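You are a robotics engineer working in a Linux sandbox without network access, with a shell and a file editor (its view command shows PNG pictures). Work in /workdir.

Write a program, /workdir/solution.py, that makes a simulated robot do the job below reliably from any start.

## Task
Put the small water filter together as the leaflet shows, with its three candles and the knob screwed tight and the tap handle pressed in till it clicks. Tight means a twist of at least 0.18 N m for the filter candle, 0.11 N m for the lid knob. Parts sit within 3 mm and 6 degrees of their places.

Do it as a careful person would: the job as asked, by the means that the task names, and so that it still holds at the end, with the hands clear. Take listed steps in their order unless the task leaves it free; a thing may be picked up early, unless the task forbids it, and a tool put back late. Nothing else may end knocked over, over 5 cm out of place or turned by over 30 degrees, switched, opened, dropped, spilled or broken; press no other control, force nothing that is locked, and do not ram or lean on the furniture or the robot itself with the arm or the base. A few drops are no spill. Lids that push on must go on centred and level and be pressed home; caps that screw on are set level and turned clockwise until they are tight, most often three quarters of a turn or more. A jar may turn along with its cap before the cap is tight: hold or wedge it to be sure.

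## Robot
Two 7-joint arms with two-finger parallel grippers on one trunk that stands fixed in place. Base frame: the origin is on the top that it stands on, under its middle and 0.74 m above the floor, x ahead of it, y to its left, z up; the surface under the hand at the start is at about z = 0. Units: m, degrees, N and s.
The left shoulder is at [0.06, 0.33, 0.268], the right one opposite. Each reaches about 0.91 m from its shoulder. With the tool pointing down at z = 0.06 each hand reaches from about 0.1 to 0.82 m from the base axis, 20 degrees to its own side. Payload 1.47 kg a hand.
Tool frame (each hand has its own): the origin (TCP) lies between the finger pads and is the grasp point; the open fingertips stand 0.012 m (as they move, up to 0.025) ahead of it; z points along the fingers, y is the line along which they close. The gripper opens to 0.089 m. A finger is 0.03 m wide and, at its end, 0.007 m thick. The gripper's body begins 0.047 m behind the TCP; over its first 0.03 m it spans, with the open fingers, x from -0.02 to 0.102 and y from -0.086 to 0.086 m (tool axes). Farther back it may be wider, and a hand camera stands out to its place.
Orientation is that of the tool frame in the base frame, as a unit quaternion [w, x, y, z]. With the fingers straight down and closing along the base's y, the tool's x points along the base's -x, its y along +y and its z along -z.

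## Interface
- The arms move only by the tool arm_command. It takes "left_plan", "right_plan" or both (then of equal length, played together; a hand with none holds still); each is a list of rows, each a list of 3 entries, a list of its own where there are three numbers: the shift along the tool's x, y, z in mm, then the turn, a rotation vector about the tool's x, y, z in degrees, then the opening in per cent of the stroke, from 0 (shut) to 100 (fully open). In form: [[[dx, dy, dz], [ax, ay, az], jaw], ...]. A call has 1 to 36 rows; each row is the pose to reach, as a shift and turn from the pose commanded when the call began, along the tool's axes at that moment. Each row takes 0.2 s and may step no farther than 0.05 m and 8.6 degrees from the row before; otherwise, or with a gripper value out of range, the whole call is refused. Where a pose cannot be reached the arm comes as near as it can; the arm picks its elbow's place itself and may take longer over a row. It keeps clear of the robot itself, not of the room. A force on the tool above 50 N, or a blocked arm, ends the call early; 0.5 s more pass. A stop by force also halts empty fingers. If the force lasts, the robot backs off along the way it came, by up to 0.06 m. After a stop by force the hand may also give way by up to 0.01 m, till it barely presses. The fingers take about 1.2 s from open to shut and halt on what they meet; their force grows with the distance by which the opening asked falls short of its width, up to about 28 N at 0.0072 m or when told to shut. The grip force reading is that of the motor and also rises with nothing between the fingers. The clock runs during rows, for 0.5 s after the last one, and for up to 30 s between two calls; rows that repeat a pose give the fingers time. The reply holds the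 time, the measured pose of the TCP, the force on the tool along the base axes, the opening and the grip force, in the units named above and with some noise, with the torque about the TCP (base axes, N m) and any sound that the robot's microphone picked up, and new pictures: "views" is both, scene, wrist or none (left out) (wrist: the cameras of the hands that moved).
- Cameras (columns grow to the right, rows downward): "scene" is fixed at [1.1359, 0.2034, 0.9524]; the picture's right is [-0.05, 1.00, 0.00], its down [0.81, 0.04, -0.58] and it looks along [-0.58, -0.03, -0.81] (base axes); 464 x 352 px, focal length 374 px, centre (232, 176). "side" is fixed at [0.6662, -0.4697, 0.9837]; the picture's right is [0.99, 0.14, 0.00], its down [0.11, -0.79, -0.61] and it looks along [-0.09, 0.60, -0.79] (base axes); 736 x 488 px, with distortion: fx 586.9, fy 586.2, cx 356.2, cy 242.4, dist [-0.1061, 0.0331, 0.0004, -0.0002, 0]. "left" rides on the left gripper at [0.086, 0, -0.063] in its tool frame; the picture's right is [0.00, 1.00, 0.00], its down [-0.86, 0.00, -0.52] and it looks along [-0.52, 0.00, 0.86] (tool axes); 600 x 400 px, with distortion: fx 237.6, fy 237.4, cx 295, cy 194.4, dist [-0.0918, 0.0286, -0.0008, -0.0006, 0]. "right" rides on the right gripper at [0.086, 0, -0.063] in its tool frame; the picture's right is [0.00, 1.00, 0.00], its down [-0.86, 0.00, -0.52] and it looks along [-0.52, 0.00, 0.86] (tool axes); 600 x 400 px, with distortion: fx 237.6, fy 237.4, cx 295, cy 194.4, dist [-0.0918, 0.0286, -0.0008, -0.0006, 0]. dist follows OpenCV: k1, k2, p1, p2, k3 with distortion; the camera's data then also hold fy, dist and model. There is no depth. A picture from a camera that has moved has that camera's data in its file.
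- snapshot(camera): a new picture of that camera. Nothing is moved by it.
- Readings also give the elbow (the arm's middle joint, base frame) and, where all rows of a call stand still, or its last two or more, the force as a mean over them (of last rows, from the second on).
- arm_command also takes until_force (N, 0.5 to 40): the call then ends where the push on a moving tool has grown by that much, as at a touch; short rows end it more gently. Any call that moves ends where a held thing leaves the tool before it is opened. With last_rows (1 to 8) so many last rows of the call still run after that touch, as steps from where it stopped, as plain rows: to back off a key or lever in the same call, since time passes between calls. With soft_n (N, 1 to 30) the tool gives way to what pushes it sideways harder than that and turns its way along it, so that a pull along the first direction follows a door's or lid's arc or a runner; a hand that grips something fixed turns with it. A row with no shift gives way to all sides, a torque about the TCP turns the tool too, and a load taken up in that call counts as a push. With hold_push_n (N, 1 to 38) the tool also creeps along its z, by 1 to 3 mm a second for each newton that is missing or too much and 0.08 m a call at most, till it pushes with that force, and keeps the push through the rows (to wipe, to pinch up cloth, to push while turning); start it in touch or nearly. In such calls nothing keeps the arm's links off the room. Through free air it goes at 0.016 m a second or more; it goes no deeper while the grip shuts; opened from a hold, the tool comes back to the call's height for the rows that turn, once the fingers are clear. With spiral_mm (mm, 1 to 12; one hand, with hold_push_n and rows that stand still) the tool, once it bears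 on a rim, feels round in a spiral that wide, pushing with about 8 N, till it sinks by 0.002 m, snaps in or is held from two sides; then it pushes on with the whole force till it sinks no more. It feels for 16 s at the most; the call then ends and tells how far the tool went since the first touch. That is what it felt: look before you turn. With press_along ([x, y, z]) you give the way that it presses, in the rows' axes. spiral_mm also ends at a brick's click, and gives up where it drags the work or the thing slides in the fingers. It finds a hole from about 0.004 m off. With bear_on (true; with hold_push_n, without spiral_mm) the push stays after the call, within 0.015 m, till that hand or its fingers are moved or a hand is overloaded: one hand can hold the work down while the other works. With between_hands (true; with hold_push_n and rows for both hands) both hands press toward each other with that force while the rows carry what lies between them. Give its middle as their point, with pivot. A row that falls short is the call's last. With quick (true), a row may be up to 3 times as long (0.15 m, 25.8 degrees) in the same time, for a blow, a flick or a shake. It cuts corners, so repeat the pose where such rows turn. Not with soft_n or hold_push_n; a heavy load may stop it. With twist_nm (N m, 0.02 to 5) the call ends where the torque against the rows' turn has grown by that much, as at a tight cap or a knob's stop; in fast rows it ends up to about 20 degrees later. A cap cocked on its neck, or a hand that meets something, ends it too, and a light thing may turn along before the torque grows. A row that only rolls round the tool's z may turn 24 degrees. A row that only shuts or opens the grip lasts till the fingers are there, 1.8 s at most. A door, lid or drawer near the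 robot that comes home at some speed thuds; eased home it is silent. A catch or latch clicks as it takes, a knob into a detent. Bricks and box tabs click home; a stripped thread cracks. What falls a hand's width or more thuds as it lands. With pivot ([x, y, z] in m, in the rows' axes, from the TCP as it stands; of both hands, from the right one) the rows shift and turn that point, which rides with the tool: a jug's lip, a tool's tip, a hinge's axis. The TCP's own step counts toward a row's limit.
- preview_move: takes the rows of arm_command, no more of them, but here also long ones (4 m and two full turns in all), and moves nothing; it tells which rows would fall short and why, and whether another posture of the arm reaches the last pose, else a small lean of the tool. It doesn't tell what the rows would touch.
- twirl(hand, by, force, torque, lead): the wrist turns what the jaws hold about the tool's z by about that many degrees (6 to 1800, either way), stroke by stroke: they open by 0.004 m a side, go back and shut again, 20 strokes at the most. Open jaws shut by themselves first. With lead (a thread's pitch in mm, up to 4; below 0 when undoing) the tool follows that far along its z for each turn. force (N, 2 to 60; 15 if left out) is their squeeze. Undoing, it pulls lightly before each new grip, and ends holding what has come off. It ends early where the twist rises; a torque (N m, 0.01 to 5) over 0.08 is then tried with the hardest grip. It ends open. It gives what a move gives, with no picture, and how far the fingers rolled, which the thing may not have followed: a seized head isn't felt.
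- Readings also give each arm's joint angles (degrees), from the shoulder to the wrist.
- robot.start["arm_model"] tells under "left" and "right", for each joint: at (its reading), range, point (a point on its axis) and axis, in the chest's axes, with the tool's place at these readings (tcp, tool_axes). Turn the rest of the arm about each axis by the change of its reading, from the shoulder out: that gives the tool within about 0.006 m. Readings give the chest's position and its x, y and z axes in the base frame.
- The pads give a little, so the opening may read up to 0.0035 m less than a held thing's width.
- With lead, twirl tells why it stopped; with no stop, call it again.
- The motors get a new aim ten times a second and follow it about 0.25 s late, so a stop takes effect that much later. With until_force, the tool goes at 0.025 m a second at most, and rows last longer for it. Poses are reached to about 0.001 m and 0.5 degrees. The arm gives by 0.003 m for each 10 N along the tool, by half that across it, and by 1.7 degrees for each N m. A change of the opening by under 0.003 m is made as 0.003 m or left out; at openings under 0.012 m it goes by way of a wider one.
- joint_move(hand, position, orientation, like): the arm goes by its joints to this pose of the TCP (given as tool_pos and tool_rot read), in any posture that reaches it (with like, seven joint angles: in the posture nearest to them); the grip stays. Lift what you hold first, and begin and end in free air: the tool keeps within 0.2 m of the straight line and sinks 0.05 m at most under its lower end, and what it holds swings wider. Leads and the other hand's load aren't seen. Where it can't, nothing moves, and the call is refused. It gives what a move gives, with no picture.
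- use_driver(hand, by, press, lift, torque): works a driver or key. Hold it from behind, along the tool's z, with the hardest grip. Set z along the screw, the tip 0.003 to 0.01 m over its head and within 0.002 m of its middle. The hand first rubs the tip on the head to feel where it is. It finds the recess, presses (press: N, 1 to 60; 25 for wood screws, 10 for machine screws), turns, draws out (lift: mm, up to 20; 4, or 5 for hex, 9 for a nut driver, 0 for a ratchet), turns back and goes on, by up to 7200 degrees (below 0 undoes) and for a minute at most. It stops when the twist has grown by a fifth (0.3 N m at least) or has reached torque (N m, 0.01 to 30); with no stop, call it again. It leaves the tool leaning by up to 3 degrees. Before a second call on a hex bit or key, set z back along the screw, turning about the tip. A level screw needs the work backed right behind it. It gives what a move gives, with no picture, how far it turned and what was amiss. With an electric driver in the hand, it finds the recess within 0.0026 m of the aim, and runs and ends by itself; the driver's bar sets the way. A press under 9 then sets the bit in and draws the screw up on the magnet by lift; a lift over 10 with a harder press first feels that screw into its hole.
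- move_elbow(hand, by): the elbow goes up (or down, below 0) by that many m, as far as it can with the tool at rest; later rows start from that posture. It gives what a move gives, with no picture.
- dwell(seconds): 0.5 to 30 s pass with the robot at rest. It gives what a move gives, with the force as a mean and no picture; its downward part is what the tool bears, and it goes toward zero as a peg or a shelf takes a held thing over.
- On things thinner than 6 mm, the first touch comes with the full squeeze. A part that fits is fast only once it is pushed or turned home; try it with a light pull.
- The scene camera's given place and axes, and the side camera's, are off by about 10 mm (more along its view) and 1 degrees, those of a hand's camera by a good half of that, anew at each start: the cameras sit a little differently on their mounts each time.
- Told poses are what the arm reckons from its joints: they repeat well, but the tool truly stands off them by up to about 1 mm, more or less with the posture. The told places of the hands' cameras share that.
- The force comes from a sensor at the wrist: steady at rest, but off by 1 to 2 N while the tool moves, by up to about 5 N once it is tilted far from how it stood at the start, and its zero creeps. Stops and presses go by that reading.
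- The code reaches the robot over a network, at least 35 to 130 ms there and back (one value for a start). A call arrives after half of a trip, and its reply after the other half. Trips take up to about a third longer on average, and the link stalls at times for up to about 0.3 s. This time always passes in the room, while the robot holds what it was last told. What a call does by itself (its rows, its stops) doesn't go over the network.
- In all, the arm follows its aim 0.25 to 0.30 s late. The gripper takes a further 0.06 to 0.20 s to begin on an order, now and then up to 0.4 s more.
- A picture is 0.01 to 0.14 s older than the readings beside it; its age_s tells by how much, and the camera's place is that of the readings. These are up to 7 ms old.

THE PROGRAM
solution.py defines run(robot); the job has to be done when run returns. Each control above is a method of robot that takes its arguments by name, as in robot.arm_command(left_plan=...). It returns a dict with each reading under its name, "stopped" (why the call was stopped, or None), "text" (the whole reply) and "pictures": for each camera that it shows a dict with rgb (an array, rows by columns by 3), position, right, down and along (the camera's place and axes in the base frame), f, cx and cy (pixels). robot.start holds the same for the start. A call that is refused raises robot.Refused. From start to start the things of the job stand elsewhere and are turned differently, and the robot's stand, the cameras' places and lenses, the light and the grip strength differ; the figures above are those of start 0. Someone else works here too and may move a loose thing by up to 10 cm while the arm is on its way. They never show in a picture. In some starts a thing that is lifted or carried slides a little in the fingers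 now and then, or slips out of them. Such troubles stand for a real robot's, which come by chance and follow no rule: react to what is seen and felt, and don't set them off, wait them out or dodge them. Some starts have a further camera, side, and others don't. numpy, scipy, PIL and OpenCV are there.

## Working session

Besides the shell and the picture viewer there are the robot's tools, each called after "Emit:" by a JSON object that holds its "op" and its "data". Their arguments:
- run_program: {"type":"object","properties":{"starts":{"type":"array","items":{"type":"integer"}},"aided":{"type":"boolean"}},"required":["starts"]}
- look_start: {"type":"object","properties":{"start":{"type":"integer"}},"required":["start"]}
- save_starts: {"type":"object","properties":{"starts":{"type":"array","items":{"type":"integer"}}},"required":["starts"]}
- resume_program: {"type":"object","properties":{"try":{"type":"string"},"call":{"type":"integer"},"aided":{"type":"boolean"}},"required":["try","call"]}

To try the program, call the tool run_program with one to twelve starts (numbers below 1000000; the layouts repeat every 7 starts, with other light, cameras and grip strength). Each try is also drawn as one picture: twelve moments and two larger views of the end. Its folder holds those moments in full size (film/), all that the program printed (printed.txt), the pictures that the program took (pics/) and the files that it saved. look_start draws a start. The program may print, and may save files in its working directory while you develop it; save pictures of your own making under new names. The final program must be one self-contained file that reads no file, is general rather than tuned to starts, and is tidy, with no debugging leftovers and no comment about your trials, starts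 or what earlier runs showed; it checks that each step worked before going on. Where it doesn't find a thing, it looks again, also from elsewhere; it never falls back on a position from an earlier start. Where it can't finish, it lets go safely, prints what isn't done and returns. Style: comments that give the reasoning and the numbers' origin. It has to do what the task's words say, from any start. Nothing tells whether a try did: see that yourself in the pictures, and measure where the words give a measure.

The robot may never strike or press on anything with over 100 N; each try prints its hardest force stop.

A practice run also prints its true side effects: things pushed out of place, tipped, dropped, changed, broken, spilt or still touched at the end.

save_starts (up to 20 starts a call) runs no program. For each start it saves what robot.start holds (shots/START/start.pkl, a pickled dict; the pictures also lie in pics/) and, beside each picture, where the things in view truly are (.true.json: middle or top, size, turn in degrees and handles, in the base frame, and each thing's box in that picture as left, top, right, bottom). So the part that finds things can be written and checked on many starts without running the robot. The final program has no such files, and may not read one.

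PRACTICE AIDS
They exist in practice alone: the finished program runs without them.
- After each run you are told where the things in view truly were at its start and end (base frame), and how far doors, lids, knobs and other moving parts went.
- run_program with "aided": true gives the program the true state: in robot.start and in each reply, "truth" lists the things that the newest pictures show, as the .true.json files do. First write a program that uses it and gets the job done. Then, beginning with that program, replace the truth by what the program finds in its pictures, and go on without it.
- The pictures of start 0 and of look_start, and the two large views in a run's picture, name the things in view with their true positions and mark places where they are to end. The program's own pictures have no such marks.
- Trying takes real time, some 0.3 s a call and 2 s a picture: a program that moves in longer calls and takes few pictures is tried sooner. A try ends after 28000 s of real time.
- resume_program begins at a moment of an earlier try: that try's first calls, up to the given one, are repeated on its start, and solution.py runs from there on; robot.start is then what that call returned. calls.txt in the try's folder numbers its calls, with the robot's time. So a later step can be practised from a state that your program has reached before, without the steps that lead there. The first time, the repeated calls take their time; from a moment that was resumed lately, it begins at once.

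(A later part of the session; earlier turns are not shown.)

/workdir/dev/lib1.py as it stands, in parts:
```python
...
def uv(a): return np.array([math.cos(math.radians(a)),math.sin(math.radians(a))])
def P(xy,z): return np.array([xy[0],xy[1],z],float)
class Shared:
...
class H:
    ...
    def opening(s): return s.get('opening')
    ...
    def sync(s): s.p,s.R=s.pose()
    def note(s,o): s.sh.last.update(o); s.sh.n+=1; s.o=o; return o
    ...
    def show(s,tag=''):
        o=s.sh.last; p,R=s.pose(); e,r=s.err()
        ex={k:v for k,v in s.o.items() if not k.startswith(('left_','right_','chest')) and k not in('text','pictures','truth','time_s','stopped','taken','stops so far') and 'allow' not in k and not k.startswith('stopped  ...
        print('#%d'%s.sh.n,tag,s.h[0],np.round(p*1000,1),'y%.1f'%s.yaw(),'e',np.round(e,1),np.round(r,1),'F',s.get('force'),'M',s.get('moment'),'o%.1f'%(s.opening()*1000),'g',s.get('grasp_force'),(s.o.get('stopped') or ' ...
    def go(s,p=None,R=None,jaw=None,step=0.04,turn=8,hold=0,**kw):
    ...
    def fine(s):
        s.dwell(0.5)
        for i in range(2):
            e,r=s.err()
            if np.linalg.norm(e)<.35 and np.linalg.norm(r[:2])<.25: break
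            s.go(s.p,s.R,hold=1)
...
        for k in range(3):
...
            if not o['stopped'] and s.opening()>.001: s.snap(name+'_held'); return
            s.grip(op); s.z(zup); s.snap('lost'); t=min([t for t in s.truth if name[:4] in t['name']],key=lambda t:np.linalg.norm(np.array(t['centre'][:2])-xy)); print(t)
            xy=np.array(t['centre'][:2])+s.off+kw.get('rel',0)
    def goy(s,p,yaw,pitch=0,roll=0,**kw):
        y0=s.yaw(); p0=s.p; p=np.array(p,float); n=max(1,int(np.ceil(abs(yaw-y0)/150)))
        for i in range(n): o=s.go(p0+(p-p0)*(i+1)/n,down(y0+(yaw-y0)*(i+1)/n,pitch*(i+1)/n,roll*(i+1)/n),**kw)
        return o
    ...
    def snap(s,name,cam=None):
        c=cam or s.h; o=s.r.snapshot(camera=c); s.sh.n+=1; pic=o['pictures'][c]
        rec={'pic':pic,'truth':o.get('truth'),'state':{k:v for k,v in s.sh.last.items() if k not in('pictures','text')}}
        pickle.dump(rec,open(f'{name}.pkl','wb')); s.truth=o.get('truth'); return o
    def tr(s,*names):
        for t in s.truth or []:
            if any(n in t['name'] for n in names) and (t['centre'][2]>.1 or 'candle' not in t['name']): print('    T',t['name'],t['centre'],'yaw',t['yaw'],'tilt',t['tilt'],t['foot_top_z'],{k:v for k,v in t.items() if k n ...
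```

View /workdir/tmp/a.png

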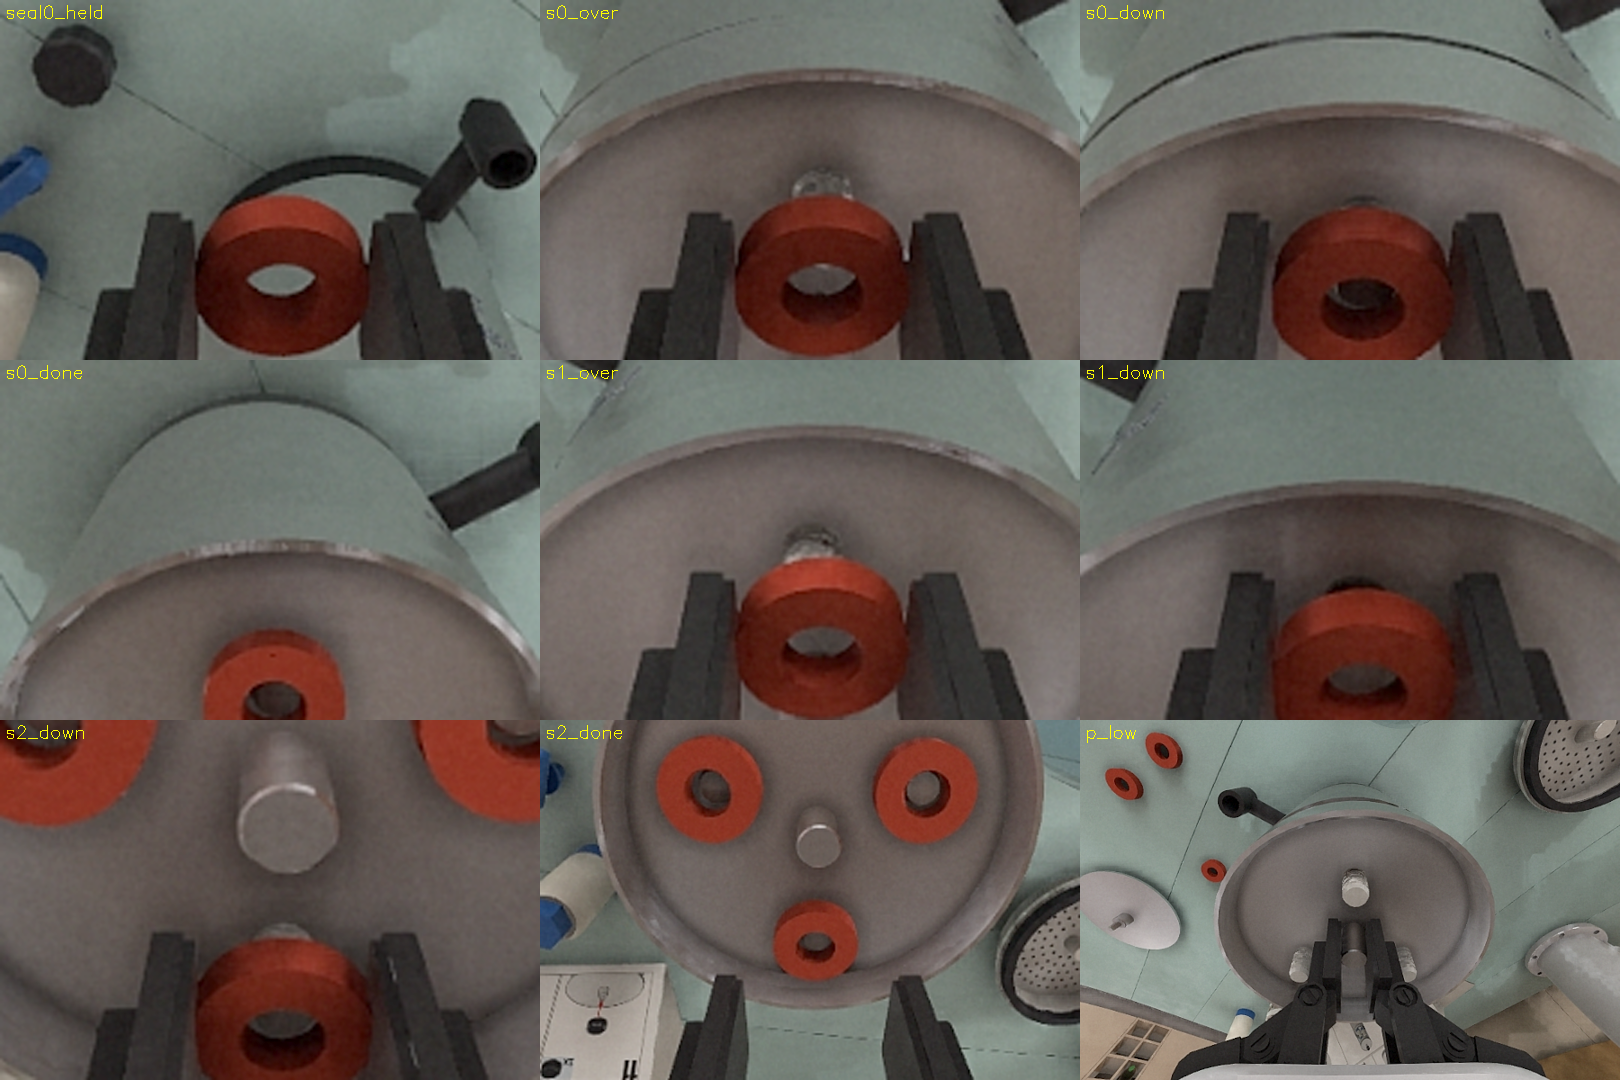

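```bash
cd /workdir/dev; cat > e8.py <<'EOF'
def run(robot):
    sh=Shared(robot); L=H(sh,'left'); R=H(sh,'right')
    C=np.array([.4188,.1032]); L.snap('chk'); L.tr('seal','plate')
    if not any('plate' in t['name'] and t['centre'][2]>.1 for t in L.truth): return
    for k,a in enumerate([143,23,-97]):
        st=C+.036*uv(a); yaw=a if a<100 else a-180
        L.goy(P(st,.21),yaw,jaw=.016); L.z(.195); L.fine()
        if k==0:
            for z in np.arange(.188,.167,-.002): L.z(z,hold=2); L.show('p')
        else:
            L.z(.16,until_force=15); L.show('push')
        L.z(.22); L.snap('s%d_pushed'%k); L.tr('seal')
    for k,(xy,hy,a) in enumerate([([.45,.276],-55,23)]):
        st=C+.036*uv(a); yaw=(hy+30)%60-30
        L.goy([.52,.3,.22],yaw)
        L.pick('cand%d'%k,np.array(xy)+L.off,yaw,.098,.045,.2)
        L.go([.55,.3,.28]); L.goy(P(st,.28),0); L.z(.262); L.fine(); L.snap('c%d_over'%k); L.z(.235,until_force=4); L.show('down'); L.snap('c%d_down'%k); L.tr('filter candle')
        for i in range(3):
            o=L.note(robot.twirl(hand='left',by=720,force=15,torque=0.25,lead=2)); L.show('twirl'); L.sync(); L.jaw=L.opening(); L.snap('c%d_tw'%k); L.tr('filter candle','plate','tank','seal')
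            if o['stopped']: break
        L.z(.3)
EOF
cat lib1.py e8.py > ../solution.py
```

```text
(no output)
```

Emit:
{"op": "resume_program", "data": {"try": "011_start0", "call": 98, "aided": true}}

```text
start 0: the program ran to its end; ended at 323 s after 58 calls; force stops 0; side effects: none; picture: runs/012_start0/film.png
truly, at the start (base frame, m): small filter tank middle [0.443, 0.085, 0.068], turned 53.0 degrees; mineral cartridge middle [0.588, 0.43, 0.049], turned 140.0 degrees; candle plate middle [0.619, 0.286, 0.017], turned 135.0 degrees; candle seal middle [0.594, -0.023, 0.004], turned 19.0 degrees; candle seal middle [0.598, 0.112, 0.004], turned -60.0 degrees; candle seal middle [0.654, 0.0, 0.004], turned 139.0 degrees; large gasket middle [0.177, 0.011, 0.029], turned -53.0 degrees; upper chamber middle [0.35, -0.079, 0.058], turned -53.0 degrees; strainer middle [0.177, 0.011, 0.012], turned -53.0 degrees; small filter lid middle [0.756, 0.162, 0.022], turned -137.0 degrees; tap handle middle [0.514, 0.242, 0.018], turned -60.0 degrees; filter candle middle [0.633, 0.504, 0.043], turned 162.0 degrees; filter candle middle [0.686, 0.452, 0.043], turned 159.0 degrees; filter candle middle [0.45, 0.276, 0.043], turned -55.0 degrees; lid knob middle [0.562, 0.202, 0.011], turned -45.0 degrees; water filter leaflet middle [0.4, 0.522, 0.133], turned 55.0 degrees
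truly, at the end (base frame, m): small filter tank middle [0.443, 0.085, 0.068], turned 53.0 degrees; mineral cartridge middle [0.588, 0.43, 0.049], turned 140.0 degrees; candle plate middle [0.419, 0.103, 0.144], turned 52.0 degrees; candle seal middle [0.414, 0.067, 0.143], turned -66.0 degrees; candle seal middle [0.453, 0.116, 0.152], turned -48.0 degrees; candle seal middle [0.39, 0.126, 0.143], turned 105.0 degrees; large gasket middle [0.177, 0.011, 0.029], turned -53.0 degrees; upper chamber middle [0.35, -0.079, 0.058], turned -53.0 degrees; strainer middle [0.177, 0.011, 0.012], turned -53.0 degrees; small filter lid middle [0.756, 0.162, 0.022], turned -137.0 degrees; tap handle middle [0.514, 0.242, 0.018], turned -60.0 degrees; filter candle middle [0.633, 0.504, 0.043], turned 162.0 degrees; filter candle middle [0.686, 0.452, 0.043], turned 159.0 degrees; filter candle middle [0.453, 0.117, 0.199], turned -61.0 degrees; lid knob middle [0.562, 0.202, 0.011], turned -45.0 degrees
 [0.2, -0.2, 0.5] M [-0.01, -0.03, -0.01] o16.0 g 0.4 stopped in row 1 (left hand): UF 
    T candle seal [0.417, 0.067, 0.143] yaw -65.0 tilt 0 [0.139, 0.147] 
    T candle seal [0.455, 0.117, 0.155] yaw -26.0 tilt 1 [0.151, 0.159] 
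    T candle seal [0.391, 0.126, 0.143] yaw 106.0 tilt 0 [0.139, 0.147] 
#42 cand0 grip l [448.2 276.6  97.8] y5.0 e [-0.6 -0.2 -0.2] [0.1 0.1 0.2] F [0.1, -0.4, 0.2] M [0.04, 0.02, 0.0] o27.9 g 27.9  
#50 down l [452.1 117.6 256. ] y0.0 e [0.2 0.3 0. ] [ 0.1 -0.2  0. ] F [0.4, 0.2, 0.2] M [0.0, 0.0, -0.01] o27.9 g 27.8 stopped in row 1 (left hand): UF 
    T filter candle [0.453, 0.117, 0.202] yaw -61.0 tilt 1 [0.158, 0.245] 
#52 twirl l [452.  116.9 254.8] y-360.0 e [ 0.1 -0.4 -1.2] [ -0.4   0.4 179.3] F [0.0, 0.0, -0.2] M [-0.01, 0.0, -0.01] o42.0 g 0.1  {'fingers rolled': 720.0, 'strokes': 5}
    T small filter tank [0.443, 0.085, 0.068] yaw 53.0 tilt 0 [0.0, 0.135] 
    T candle plate [0.421, 0.103, 0.144] yaw 52.0 tilt 0 [0.127, 0.161] 
    T candle seal [0.417, 0.067, 0.143] yaw -65.0 tilt 0 [0.139, 0.147] 
    T candle seal [0.455, 0.117, 0.154] yaw -33.0 tilt 0 [0.15, 0.158] 
    T candle seal [0.391, 0.126, 0.143] yaw 106.0 tilt 0 [0.139, 0.147] 
    T filter candle [0.453, 0.117, 0.201] yaw -61.0 tilt 0 [0.158, 0.244] 
#54 twirl l [452.5 116.7 253.5] y-180.7 e [ 0.5 -0.2 -1.3] [-0.2  0.5 -0.5] F [0.0, -0.2, -0.1] M [0.03, 0.01, 0.01] o42.0 g 0.1  {'fingers rolled': 720.0, 'strokes': 5}
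    T small filter tank [0.443, 0.085, 0.068] yaw 53.0 tilt 0 [0.0, 0.135] 
    T candle plate [0.42, 0.103, 0.144] yaw 52.0 tilt 0 [0.127, 0.161] 
    T candle seal [0.416, 0.067, 0.143] yaw -66.0 tilt 0 [0.139, 0.147] 
    T candle seal [0.455, 0.116, 0.153] yaw -42.0 tilt 1 [0.149, 0.157] 
    T candle seal [0.391, 0.126, 0.143] yaw 105.0 tilt 0 [0.139, 0.147] 
    T filter candle [0.455, 0.116, 0.2] yaw -61.0 tilt 1 [0.157, 0.243] 
#56 twirl l [452.  117.5 252.4] y-181.1 e [-0.5  0.8 -1.1] [-0.6 -0.3 -0.3] F [0.0, -0.1, -0.1] M [0.02, 0.0, 0.0] o42.0 g 0.1  {'fingers rolled': 720.0, 'strokes': 5}
    T small filter tank [0.443, 0.085, 0.068] yaw 53.0 tilt 0 [0.0, 0.135] 
    T candle plate [0.419, 0.103, 0.144] yaw 52.0 tilt 0 [0.127, 0.161] 
    T candle seal [0.414, 0.067, 0.143] yaw -66.0 tilt 0 [0.139, 0.147] 
    T candle seal [0.453, 0.116, 0.152] yaw -48.0 tilt 1 [0.148, 0.157] 
    T candle seal [0.39, 0.126, 0.143] yaw 105.0 tilt 0 [0.139, 0.147] 
    T filter candle [0.453, 0.117, 0.199] yaw -61.0 tilt 1 [0.156, 0.243]
```

```bash
cd /workdir/runs/012_start0; cut -c1-200 printed.txt | head -24; tail -1 calls.txt
```

```text
    T candle plate [0.419, 0.103, 0.144] yaw 53.0 tilt 0 [0.127, 0.161] 
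    T candle seal [0.415, 0.067, 0.159] yaw -63.0 tilt 1 [0.154, 0.163] 
    T candle seal [0.453, 0.118, 0.16] yaw -26.0 tilt 2 [0.156, 0.165] 
    T candle seal [0.39, 0.125, 0.159] yaw 106.0 tilt 2 [0.155, 0.164] 
#7 p l [390.3 124.8 188.6] y-37.0 e [ 0.3 -0.1  0.6] [ 0.2 -0.5  0.2] F [0.2, -0.1, 0.2] M [-0.01, 0.0, 0.0] o16.0 g 0.1  
#8 p l [390.6 124.9 188.2] y-37.0 e [0.6 0.  2.2] [-0.5 -0.2 -0.4] F [0.9, 0.7, 4.3] M [0.01, -0.01, 0.01] o16.0 g 0.5  
#9 p l [390.9 124.3 187. ] y-37.0 e [ 0.9 -0.6  3. ] [-0.1 -0.1  0.2] F [-0.7, 0.9, 10.3] M [0.03, 0.03, 0.01] o16.0 g 0.3  
#10 p l [391.4 124.2 184.1] y-37.0 e [ 1.4 -0.7  2.1] [-0.1 -0.2  0.2] F [0.8, -0.5, 12.3] M [-0.01, 0.02, 0.02] o16.0 g 0.5  
#11 p l [390.7 124.3 179.9] y-37.0 e [ 0.7 -0.6 -0.1] [ 0.1 -0.  -0.2] F [2.7, -0.7, 11.6] M [-0.01, -0.02, 0.01] o16.0 g 0.3  
#12 p l [390.1 124.7 178.8] y-37.0 e [ 0.1 -0.2  0.8] [-0.  -0.1 -0.3] F [2.4, -2.2, 12.2] M [-0.03, -0.03, 0.01] o16.0 g 0.2  
#13 p l [390.2 124.9 176.8] y-37.0 e [0.2 0.  0.8] [-0.1  0.   0.2] F [1.9, -2.0, 14.2] M [-0.06, -0.03, 0.0] o16.0 g 0.2  
#14 p l [390.  124.8 174.2] y-37.0 e [-0.  -0.1  0.2] [-0.1  0.   0.2] F [1.8, -2.2, 13.9] M [-0.05, -0.04, 0.01] o16.0 g 0.1  
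#15 p l [390.2 124.6 171.7] y-37.0 e [ 0.2 -0.3 -0.3] [-0.1  0.   0.2] F [1.5, -1.9, 13.9] M [-0.02, -0.02, 0.0] o16.0 g 0.3  
#16 p l [390.1 124.5 171.6] y-37.0 e [ 0.1 -0.4  1.6] [-0.  -0.1 -0.2] F [-0.3, -0.9, 17.8] M [-0.03, 0.1, 0.08] o16.0 g 0.4  
#17 p l [390.3 124.5 171.6] y-37.0 e [ 0.3 -0.4  3.6] [ 0.1  0.2 -0.2] F [-2.4, -1.0, 23.2] M [-0.16, 0.14, 0.04] o16.4 g 0.7  
    T candle seal [0.414, 0.068, 0.159] yaw -64.0 tilt 1 [0.154, 0.163] 
    T candle seal [0.452, 0.119, 0.16] yaw -26.0 tilt 2 [0.156, 0.165] 
    T candle seal [0.389, 0.126, 0.143] yaw 106.0 tilt 0 [0.139, 0.147] 
#25 push l [452.9 116.7 184.8] y23.0 e [ 1.  -0.6  0. ] [ 0.  -0.6  0.1] F [0.2, -0.1, 0.2] M [0.01, 0.03, 0.0] o16.0 g 0.1 stopped in row 1 (left hand): UF 
    T candle seal [0.415, 0.068, 0.159] yaw -64.0 tilt 1 [0.154, 0.163] 
    T candle seal [0.454, 0.118, 0.155] yaw -26.0 tilt 1 [0.151, 0.159] 
    T candle seal [0.391, 0.126, 0.143] yaw 106.0 tilt 0 [0.139, 0.147] 
#31 push l [415.4  66.5 171.8] y-97.0 e [ 1. -1.  0.] [ 0.2 -0.  -0.3] F [0.2, -0.2, 0.5] M [-0.01, -0.03, -0.01] o16.0 g 0.4 stopped in row 1 (left hand): UF 
    T candle seal [0.417, 0.067, 0.143] yaw -65.0 tilt 0 [0.139, 0.147] 
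156 323.3 s arm_command
```

```bash
cd /workdir; ls; ls dev runs; cat dev/lib1.py; cat dev/e8.py
```

```text
dev
pics
runs
shots
solution.py
start0
tmp
dev:
cal0.pkl
cal0.py
e1.py
e2.py
e3.py
e4.py
e5.py
e6.py
e7.py
e8.py
geo.py
kin.py
lib0.py
lib1.py
m1.py
m2.py
m3.py
mos.py
sh.py

runs:
002_start3
003_start0
004_start0
005_start0
006_start0
007_start0
008_start0
009_start0
010_start0
011_start0
012_start0
import numpy as np, cv2, pickle, math
from scipy.spatial.transform import Rotation as Rot
np.set_printoptions(precision=4,suppress=True,linewidth=200)
def q2R(q): return Rot.from_quat([q[1],q[2],q[3],q[0]]).as_matrix()
def R2q(R):
    q=Rot.from_matrix(R).as_quat(); return [float(q[3]),float(q[0]),float(q[1]),float(q[2])]
def down(yaw,pitch=0,roll=0):
    c,s=math.cos(math.radians(yaw)),math.sin(math.radians(yaw))
    R=np.array([[c,s,0],[s,-c,0],[0,0,-1.]])
    return R@Rot.from_euler('y',-pitch,degrees=True).as_matrix()@Rot.from_euler('x',roll,degrees=True).as_matrix()
CAM=np.array([0.086,0,-0.063])
SH={'left':np.array([0.06,0.33]),'right':np.array([0.06,-0.33])}
def az(h,p): return math.degrees(math.atan2(p[1]-SH[h][1],p[0]-SH[h][0]))
def planar(h,p,yaw):
    r=math.hypot(p[0]-SH[h][0],p[1]-SH[h][1])-0.076; z=p[2]+0.246-0.268
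    a,bb=math.hypot(.293,.0525),math.hypot(.3425,.0775); d=min(math.hypot(r,z),a+bb-1e-4)
    t1=math.degrees(math.atan2(r,z)-math.acos((a*a+d*d-bb*bb)/(2*a*d))); j2=t1-math.degrees(math.atan2(.0525,.293))
    inner=math.degrees(math.acos((a*a+bb*bb-d*d)/(2*a*bb))); j4=inner-math.degrees(math.atan2(.0525,.293))-math.degrees(math.atan2(.0775,.3425))
    s=1 if h=='right' else -1; A=az(h,p)
    return [s*A,j2,0,180-j4,0,j4-j2,s*(A-yaw)]
def tip(o): return 0.012+math.sqrt(0.055**2-(o/2-0.0089)**2)-0.042
def uv(a): return np.array([math.cos(math.radians(a)),math.sin(math.radians(a))])
def P(xy,z): return np.array([xy[0],xy[1],z],float)
class Shared:
    def __init__(s,robot): s.r=robot; s.last=dict(robot.start); s.n=0
class H:
    def __init__(s,sh,h):
        s.sh=sh; s.r=sh.r; s.h=h; s.off=np.array([-.0012,.0008] if h=='left' else [.0006,0]); s.o={}; s.sync(); s.R=down(s.yaw()) if s.R[2,2]<-.999 else s.R; s.jaw=s.opening() if s.get('grasp_force')<3 else 0.0
    def get(s,k): return s.sh.last[s.h+'_'+k]
    def opening(s): return s.get('opening')
    def pose(s): return np.array(s.get('tool_pos')),q2R(s.get('tool_rot'))
    def sync(s): s.p,s.R=s.pose()
    def note(s,o): s.sh.last.update(o); s.sh.n+=1; s.o=o; return o
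    def yaw(s):
        y=math.degrees(math.atan2(s.R[1,1],s.R[0,1]))+90; est=az(s.h,s.p)+s.get('joint angles')[6]*(1 if s.h=='left' else -1)
        return y+360*round((est-y)/360)
    def err(s):
        p,R=s.pose(); return (p-s.p)*1000,Rot.from_matrix(R@s.R.T).as_rotvec(degrees=True)
    def show(s,tag=''):
        o=s.sh.last; p,R=s.pose(); e,r=s.err()
        ex={k:v for k,v in s.o.items() if not k.startswith(('left_','right_','chest')) and k not in('text','pictures','truth','time_s','stopped','taken','stops so far') and 'allow' not in k and not k.startswith('stopped in')}
        print('#%d'%s.sh.n,tag,s.h[0],np.round(p*1000,1),'y%.1f'%s.yaw(),'e',np.round(e,1),np.round(r,1),'F',s.get('force'),'M',s.get('moment'),'o%.1f'%(s.opening()*1000),'g',s.get('grasp_force'),(s.o.get('stopped') or '').replace('the force on the tool changed by as much as was asked','UF').split('; the commanded')[0][:300],ex or '')
    def go(s,p=None,R=None,jaw=None,step=0.04,turn=8,hold=0,**kw):
        still=p is None and R is None
        p=s.p if p is None else np.array(p,float); R=s.R if R is None else R
        if jaw is not None: s.jaw=jaw
        while True:
            pm,Rm=s.pose()
            d=Rm.T@(p-pm); rv=Rot.from_matrix(Rm.T@R).as_rotvec(degrees=True)
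            if still: d*=0; rv*=0
            n=max(1,int(np.ceil(max(np.linalg.norm(d)/step,np.linalg.norm(rv)/turn)))); m=min(n,36-hold)
            rows=[[list(map(float,d*1000*(i+1)/n)),list(map(float,rv*(i+1)/n)),float(min(100,s.jaw/0.000888))] for i in range(m)]
            rows+=[rows[-1]]*hold
            o=s.note(s.r.arm_command(**{s.h+'_plan':rows},views='none',**kw)); s.p,s.R=p,R
            if o['stopped'] or 'hold_push_n' in kw:
                s.p=P(p,s.pose()[0][2]) if np.linalg.norm((s.pose()[0]-p)[:2])<.003 else s.pose()[0]
                if o['stopped'] and 'as much as was asked' not in o['stopped']: s.show('STOP')
                return o
            if m==n: return o
    def fine(s):
        s.dwell(0.5)
        for i in range(2):
            e,r=s.err()
            if np.linalg.norm(e)<.35 and np.linalg.norm(r[:2])<.25: break
            s.go(s.p,s.R,hold=1)
    def pick(s,name,xy,yaw,z,op,zup,shut=0,**kw):
        for k in range(3):
            s.goy(P(xy,zup),yaw,jaw=op); s.z(z+.03); s.fine(); s.snap(name+'_pre'); s.z(z,until_force=5); s.grip(shut); s.show(name+' grip'); o=s.z(zup)
            if not o['stopped'] and s.opening()>.001: s.snap(name+'_held'); return
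            s.grip(op); s.z(zup); s.snap('lost'); t=min([t for t in s.truth if name[:4] in t['name']],key=lambda t:np.linalg.norm(np.array(t['centre'][:2])-xy)); print(t)
            xy=np.array(t['centre'][:2])+s.off+kw.get('rel',0)
    def goy(s,p,yaw,pitch=0,roll=0,**kw):
        y0=s.yaw(); p0=s.p; p=np.array(p,float); n=max(1,int(np.ceil(abs(yaw-y0)/150)))
        for i in range(n): o=s.go(p0+(p-p0)*(i+1)/n,down(y0+(yaw-y0)*(i+1)/n,pitch*(i+1)/n,roll*(i+1)/n),**kw)
        return o
    def z(s,z,**kw): return s.go(P(s.p,z),**kw)
    def home(s,p,yaw):
        o=s.note(s.r.joint_move(hand=s.h,position=[float(v) for v in p],orientation=R2q(down(yaw)),like=[float(v) for v in planar(s.h,p,yaw)]))
        s.p=np.array(p,float); s.R=down(yaw); return o
    def grip(s,w): return s.go(jaw=w)
    def dwell(s,t=0.5): return s.note(s.r.dwell(seconds=t))
    def snap(s,name,cam=None):
        c=cam or s.h; o=s.r.snapshot(camera=c); s.sh.n+=1; pic=o['pictures'][c]
        rec={'pic':pic,'truth':o.get('truth'),'state':{k:v for k,v in s.sh.last.items() if k not in('pictures','text')}}
        pickle.dump(rec,open(f'{name}.pkl','wb')); s.truth=o.get('truth'); return o
    def tr(s,*names):
        for t in s.truth or []:
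            if any(n in t['name'] for n in names) and (t['centre'][2]>.1 or 'candle' not in t['name']): print('    T',t['name'],t['centre'],'yaw',t['yaw'],'tilt',t['tilt'],t['foot_top_z'],{k:v for k,v in t.items() if k not in('name','centre','yaw','tilt','foot_top_z','size','box')} or '')
def run(robot):
    sh=Shared(robot); L=H(sh,'left'); R=H(sh,'right')
    C=np.array([.4188,.1032]); L.snap('chk'); L.tr('seal','plate')
    if not any('plate' in t['name'] and t['centre'][2]>.1 for t in L.truth): return
    for k,a in enumerate([143,23,-97]):
        st=C+.036*uv(a); yaw=a if a<100 else a-180
        L.goy(P(st,.21),yaw,jaw=.016); L.z(.195); L.fine()
        if k==0:
            for z in np.arange(.188,.167,-.002): L.z(z,hold=2); L.show('p')
        else:
            L.z(.16,until_force=15); L.show('push')
        L.z(.22); L.snap('s%d_pushed'%k); L.tr('seal')
    for k,(xy,hy,a) in enumerate([([.45,.276],-55,23)]):
        st=C+.036*uv(a); yaw=(hy+30)%60-30
        L.goy([.52,.3,.22],yaw)
        L.pick('cand%d'%k,np.array(xy)+L.off,yaw,.098,.045,.2)
        L.go([.55,.3,.28]); L.goy(P(st,.28),0); L.z(.262); L.fine(); L.snap('c%d_over'%k); L.z(.235,until_force=4); L.show('down'); L.snap('c%d_down'%k); L.tr('filter candle')
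        for i in range(3):
            o=L.note(robot.twirl(hand='left',by=720,force=15,torque=0.25,lead=2)); L.show('twirl'); L.sync(); L.jaw=L.opening(); L.snap('c%d_tw'%k); L.tr('filter candle','plate','tank','seal')
            if o['stopped']: break
        L.z(.3)
```

```bash
cd /workdir; cat dev/geo.py; cat dev/cal0.py; cat dev/sh.py; cat dev/kin.py; cat runs/012_start0/calls.txt | cut -c1-150 | tail -62
```

```text
import numpy as np, cv2, pickle
from scipy.spatial.transform import Rotation as Rot
from scipy.optimize import least_squares
from scipy.ndimage import map_coordinates
class V:
        d=pickle.load(open(path+'.pkl','rb')); s.d=d; s.pic=p=d['pic']; s.name=path.split('/')[-1]
        s.R0=Rot.from_matrix(np.stack([p['right'],p['down'],p['along']],1)).as_matrix(); s.p0=np.array(p['position'])
        s.img=cv2.GaussianBlur(p['rgb'].astype(np.float32),(0,0),0.7); s.set(np.zeros(6))
    def set(s,c):
        s.p=s.p0+s.R0@c[:3]; s.R=s.R0@Rot.from_rotvec(c[3:6]).as_matrix(); s.fs=1+(c[6] if len(c)>6 else 0)
    def proj(s,P):
        Q=(np.asarray(P,float)-s.p)@s.R; x=Q[...,0]/Q[...,2]; y=Q[...,1]/Q[...,2]; pic=s.pic
        k1,k2,p1,p2,k3=pic.get('dist',np.zeros(5)); r=x*x+y*y; g=1+k1*r+k2*r*r
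        return np.stack([pic['cx']+s.fs*pic['f']*(x*g+2*p1*x*y+p2*(r+2*x*x)),pic['cy']+s.fs*pic.get('fy',pic['f'])*(y*g+p1*(r+2*y*y)+2*p2*x*y)],-1)
    def ray(s,uv):
        pic=s.pic; K=np.array([[pic['f'],0,pic['cx']],[0,pic.get('fy',pic['f']),pic['cy']],[0,0,1]])
        n=cv2.undistortPoints(np.asarray(uv,float).reshape(-1,1,2),K,np.array(pic.get('dist',np.zeros(5)),float)).reshape(-1,2)
        return np.c_[n,np.ones(len(n))]@s.R.T
    def onz(s,uv,z):
        r=s.ray(uv); return s.p+r*((z-s.p[2])/r[:,2])[:,None]
    def ortho(s,c,z,half,res):
        g=np.arange(-half,half,res); X,Y=np.meshgrid(g,-g)
        uv=s.proj(np.stack([c[0]+X,c[1]+Y,z+0*X],-1)).astype(np.float32)
        return cv2.remap(s.pic['rgb'][...,::-1],uv[...,0],uv[...,1],cv2.INTER_CUBIC)
    def profile(s,c,half,z0,z1,res,grid=0.005,gain=1.3):
        # picture warped on the vertical plane through c that faces the camera
        d=np.array(c[:2])-s.p[:2]; d/=np.linalg.norm(d); u=np.array([d[1],-d[0]])
        A,Z=np.meshgrid(np.arange(-half,half,res),np.arange(z1,z0,-res))
        uv=s.proj(np.stack([c[0]+A*u[0],c[1]+A*u[1],Z],-1)).astype(np.float32)
        im=cv2.remap(s.pic['rgb'][...,::-1],uv[...,0],uv[...,1],cv2.INTER_CUBIC)
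        im=np.clip(255*(im/255.)**0.8*gain,0,255).astype('uint8')
        for a in np.arange(-round(half/grid),round(half/grid)+1)*grid:
            for z in np.arange(np.ceil(z0/grid),np.floor(z1/grid)+1)*grid:
                cv2.circle(im,(int(round((a+half)/res)),int(round((z1-z)/res))),1,(0,0,255) if abs(a)<1e-6 else (0,255,255),-1)
        for z in np.arange(np.ceil(z0/0.01),np.floor(z1/0.01)+1)*0.01: cv2.putText(im,'%d'%round(z*1000),(2,int((z1-z)/res)+4),0,0.4,(255,255,255),1)
        cv2.putText(im,s.name,(35,14),0,0.5,(0,255,255),1)
        return im
def circ(x,y,z,r,a): return np.stack([x+r*np.cos(a),y+r*np.sin(a),z+0*a],-1)
def edges(v,P,P2,w):
    uv=v.proj(P); t=v.proj(P2)-uv; t/=np.linalg.norm(t,axis=1)[:,None]; n=np.c_[t[:,1],-t[:,0]]
    s=np.arange(-w-1,w+1.01,0.25); G=(uv[:,None]+n[:,None]*s[None,:,None]).astype(np.float32)
    pr=np.stack([map_coordinates(v.img[...,k],[G[...,1],G[...,0]],order=1,mode='nearest') for k in range(3)],-1)
    g=np.linalg.norm(pr[:,8:]-pr[:,:-8],axis=-1); s=s[4:-4]
    i=np.argmax(g*np.exp(-(s/w)**2*0.5),1); 
    ok=(i>0)&(i<len(s)-1)&(g.max(1)>8)&(uv[:,0]>w+2)&(uv[:,0]<598-w)&(uv[:,1]>w+2)&(uv[:,1]<398-w)
    i=np.clip(i,1,len(s)-2); k=np.arange(len(i)); a,b,c=g[k,i-1],g[k,i],g[k,i+1]
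    o=s[i]+0.25*np.clip(0.5*(a-c)/np.minimum(a-2*b+c,-1e-6),-2,2)
    return uv+n*o[:,None],n,ok
def draw(v,curves,P,half,out=600,gain=1.3):
    u=v.proj(P); s=out/(2*half); M=np.array([[s,0,out/2-s*u[0]],[0,s,out/2-s*u[1]]])
    im=cv2.warpAffine(v.pic['rgb'][...,::-1],M,(out,out),flags=cv2.INTER_CUBIC); im=np.clip(255*(im/255.)**0.8*gain,0,255).astype('uint8')
    for C in curves:
        for q in v.proj(C)*s+M[:,2]:
            if np.all(np.abs(q)<1e4): cv2.circle(im,(int(q[0]*16),int(q[1]*16)),16,(0,255,255),-1,cv2.LINE_AA,4)
    cv2.putText(im,v.name,(5,18),0,0.6,(0,255,255),1)
    return im
from geo import *; from mos import save
import glob
d='/workdir/runs/005_start0/'
seals=np.array([[0.594,-0.023],[0.598,0.112],[0.654,0.0]])
def redblobs(v):
    im=v.pic['rgb'].astype(np.float32); m=((im[...,0]>1.7*im[...,1]+5)).astype('uint8')
    n,l,st,c=cv2.connectedComponentsWithStats(m); return c[1:][st[1:,4]>40]
out={}
for H in 'LR':
    vs=[V(f[:-4]) for f in sorted(glob.glob(d+H+'*.pkl'),key=lambda f:int(f.split('/')[-1][1:-4]))]
    obs=[]
    for v in vs:
        bl=redblobs(v)
        for k,s in enumerate(seals):
            u=v.proj([*s,0.004])
            if len(bl) and (np.array([*s,0])-v.p)@v.R[:,2]>0.05 and 25<u[0]<575 and 25<u[1]<260:
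                e=np.linalg.norm(bl-u,axis=1)
                if e.min()<20: obs.append((v,k,bl[e.argmin()]))
    def res(x):
        for v in vs: v.set(x[:6])
        return np.concatenate([v.proj([*x[6+2*k:8+2*k],0.004])-u for v,k,u in obs])
    r=least_squares(res,np.r_[np.zeros(6),seals.ravel()],loss='soft_l1',f_scale=0.5); x=r.x
    print(H,len(obs),np.round(x[:3]*1000,2),np.round(np.degrees(x[3:6]),2),np.round((x[6:]-seals.ravel())*1000,2),'rms',np.sqrt(np.mean(r.fun**2)))
    # edge based
    x=np.r_[x,0.0148,0.0,0.008]
    A=np.linspace(0,2*np.pi,48,endpoint=False)
    for it in range(4):
        E=[]
        for v in vs: v.set(x[:6])
        for v,k,u in obs:
            c=x[6+2*k:8+2*k]; nrm=np.c_[np.cos(A),np.sin(A)]; near=((v.p[:2]-c)@nrm.T>x[12])
            z=np.where(near,0,x[14]); 
            q,n,ok=edges(v,circ(*c,z,x[12],A),circ(*c,z,x[12],A+.01),2.5); E.append((v,k,A[ok],near[ok],q[ok],n[ok]))
        def res2(x):
            for v in vs: v.set(x[:6])
            return np.concatenate([((v.proj(circ(*x[6+2*k:8+2*k],np.where(nr,0,x[14]),x[12],a))-q)*n).sum(1)+x[13] for v,k,a,nr,q,n in E])
        r=least_squares(res2,x,loss='soft_l1',f_scale=0.3,x_scale='jac'); x=r.x
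    print(H,np.round(x[:3]*1000,2),np.round(np.degrees(x[3:6]),2),np.round((x[6:12]-seals.ravel())*1000,2),x[12:],'rms',np.sqrt(np.mean(r.fun**2)))
    for v,k,a,nr,q,n in E:
        rr=least_squares(lambda c:((v.proj(circ(*c,np.where(nr,0,x[14]),x[12],a))-q)*n).sum(1)+x[13],x[6+2*k:8+2*k],loss='soft_l1',f_scale=.3)
        print('  ',v.name,k,np.round((rr.x-x[6+2*k:8+2*k])*1000,2),end=';')
    print(); out[H]=x[:6]
pickle.dump(out,open('cal0.pkl','wb'))
ims=[]
for n in ['gripf100','gripf40','gripf12','grips']:
    v=V(d+n); v.set(out['R']); p=np.array(v.d['state']['left_tool_pos']); 
    v.p=v.p-[0,0,p[2]]; ims.append(v.profile(p,0.11,-0.04,0.16,0.0003,0.01,1.6))
save(ims,2)
import sys,pickle,cv2,numpy as np
# sh.py rundir cols scale names... : mosaic of saved pictures
d=sys.argv[1]; cols=int(sys.argv[2]); sc=float(sys.argv[3]); ims=[]
for n in sys.argv[4:]:
    box=None
    if ':' in n: n,b=n.split(':'); box=list(map(int,b.split(',')))
    im=pickle.load(open(f'/workdir/runs/{d}/{n}.pkl','rb'))['pic']['rgb'][...,::-1]
    if box: im=im[box[1]:box[3],box[0]:box[2]]
    im=cv2.resize(im,(int(600*sc),int(400*sc)),interpolation=cv2.INTER_CUBIC); im=np.clip(255*(im/255.)**0.8*1.15,0,255).astype('uint8')
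    cv2.putText(im,n,(5,18),0,0.6,(0,255,255),1); ims.append(im)
while len(ims)%cols: ims.append(ims[0]*0)
cv2.imwrite('/workdir/tmp/a.png',np.vstack([np.hstack(ims[i:i+cols]) for i in range(0,len(ims),cols)]))
import numpy as np,pickle
from scipy.spatial.transform import Rotation as Rot
M=pickle.load(open('/workdir/shots/0/start.pkl','rb'))['arm_model']
def fk(h,q):
    m=M[h]; R=np.eye(3); t=np.zeros(3); pts=[];ax=[]
    for a,p,q0,qi in zip(m['axis'],m['point'],m['at'],q):
        a=np.array(a); p=np.array(p); pts.append(R@p+t+[0,0,.268]); ax.append(R@a)
        S=Rot.from_rotvec(a*np.radians(qi-q0)).as_matrix(); t=t+R@(p-S@p); R=R@S
    return R@m['tcp']+t+[0,0,.268],R@np.array(m['tool_axes']).T,np.array(pts),np.array(ax)
if __name__=='__main__':
    np.set_printoptions(precision=3,suppress=True)
    for h in M:
        p,R,P,A=fk(h,[0,0,0,90,0,90,0]); print(h,p,'\n',R,'\n',P,'\n',A)
    import re
    for l in open('/workdir/runs/004_start0/printed.txt'):
        w=l.split(); q=eval(re.search(r'J (\[.*?\])',l).group(1)); p,R,P,A=fk(w[1],q); print(w[0],q,p,P[3])
95 119.0 s snapshot
96 120.0 s arm_command
97 120.8 s arm_command
98 121.0 s snapshot
99 121.1 s snapshot
100 121.9 s arm_command
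101 122.8 s arm_command
102 123.9 s dwell
103 124.9 s arm_command
104 125.9 s arm_command
105 127.2 s arm_command
106 128.4 s arm_command
107 129.6 s arm_command
108 130.8 s arm_command
109 132.1 s arm_command
110 133.3 s arm_command
111 134.6 s arm_command
112 135.8 s arm_command
113 137.0 s arm_command
114 138.3 s arm_command
115 139.5 s arm_command
116 140.5 s arm_command
117 140.6 s snapshot
118 142.9 s arm_command
119 143.7 s arm_command
120 144.8 s dwell
121 145.9 s arm_command
122 146.9 s arm_command
123 148.6 s arm_command
124 149.4 s arm_command
125 149.5 s snapshot
126 153.4 s arm_command
127 154.2 s arm_command
128 155.3 s dwell
129 157.6 s arm_command
130 158.7 s arm_command
131 158.8 s snapshot
132 162.1 s arm_command
133 163.1 s arm_command
134 164.3 s arm_command
135 165.4 s dwell
136 166.4 s arm_command
137 167.5 s arm_command
138 167.6 s snapshot
139 169.4 s arm_command
140 170.8 s arm_command
141 172.1 s arm_command
142 172.2 s snapshot
143 174.4 s arm_command
144 176.2 s arm_command
145 177.2 s arm_command
146 178.3 s dwell
147 178.4 s snapshot
148 179.7 s arm_command
149 179.8 s snapshot
150 221.2 s twirl
151 221.3 s snapshot
152 271.4 s twirl
153 271.5 s snapshot
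154 322.2 s twirl
155 322.3 s snapshot
156 323.3 s arm_command
```

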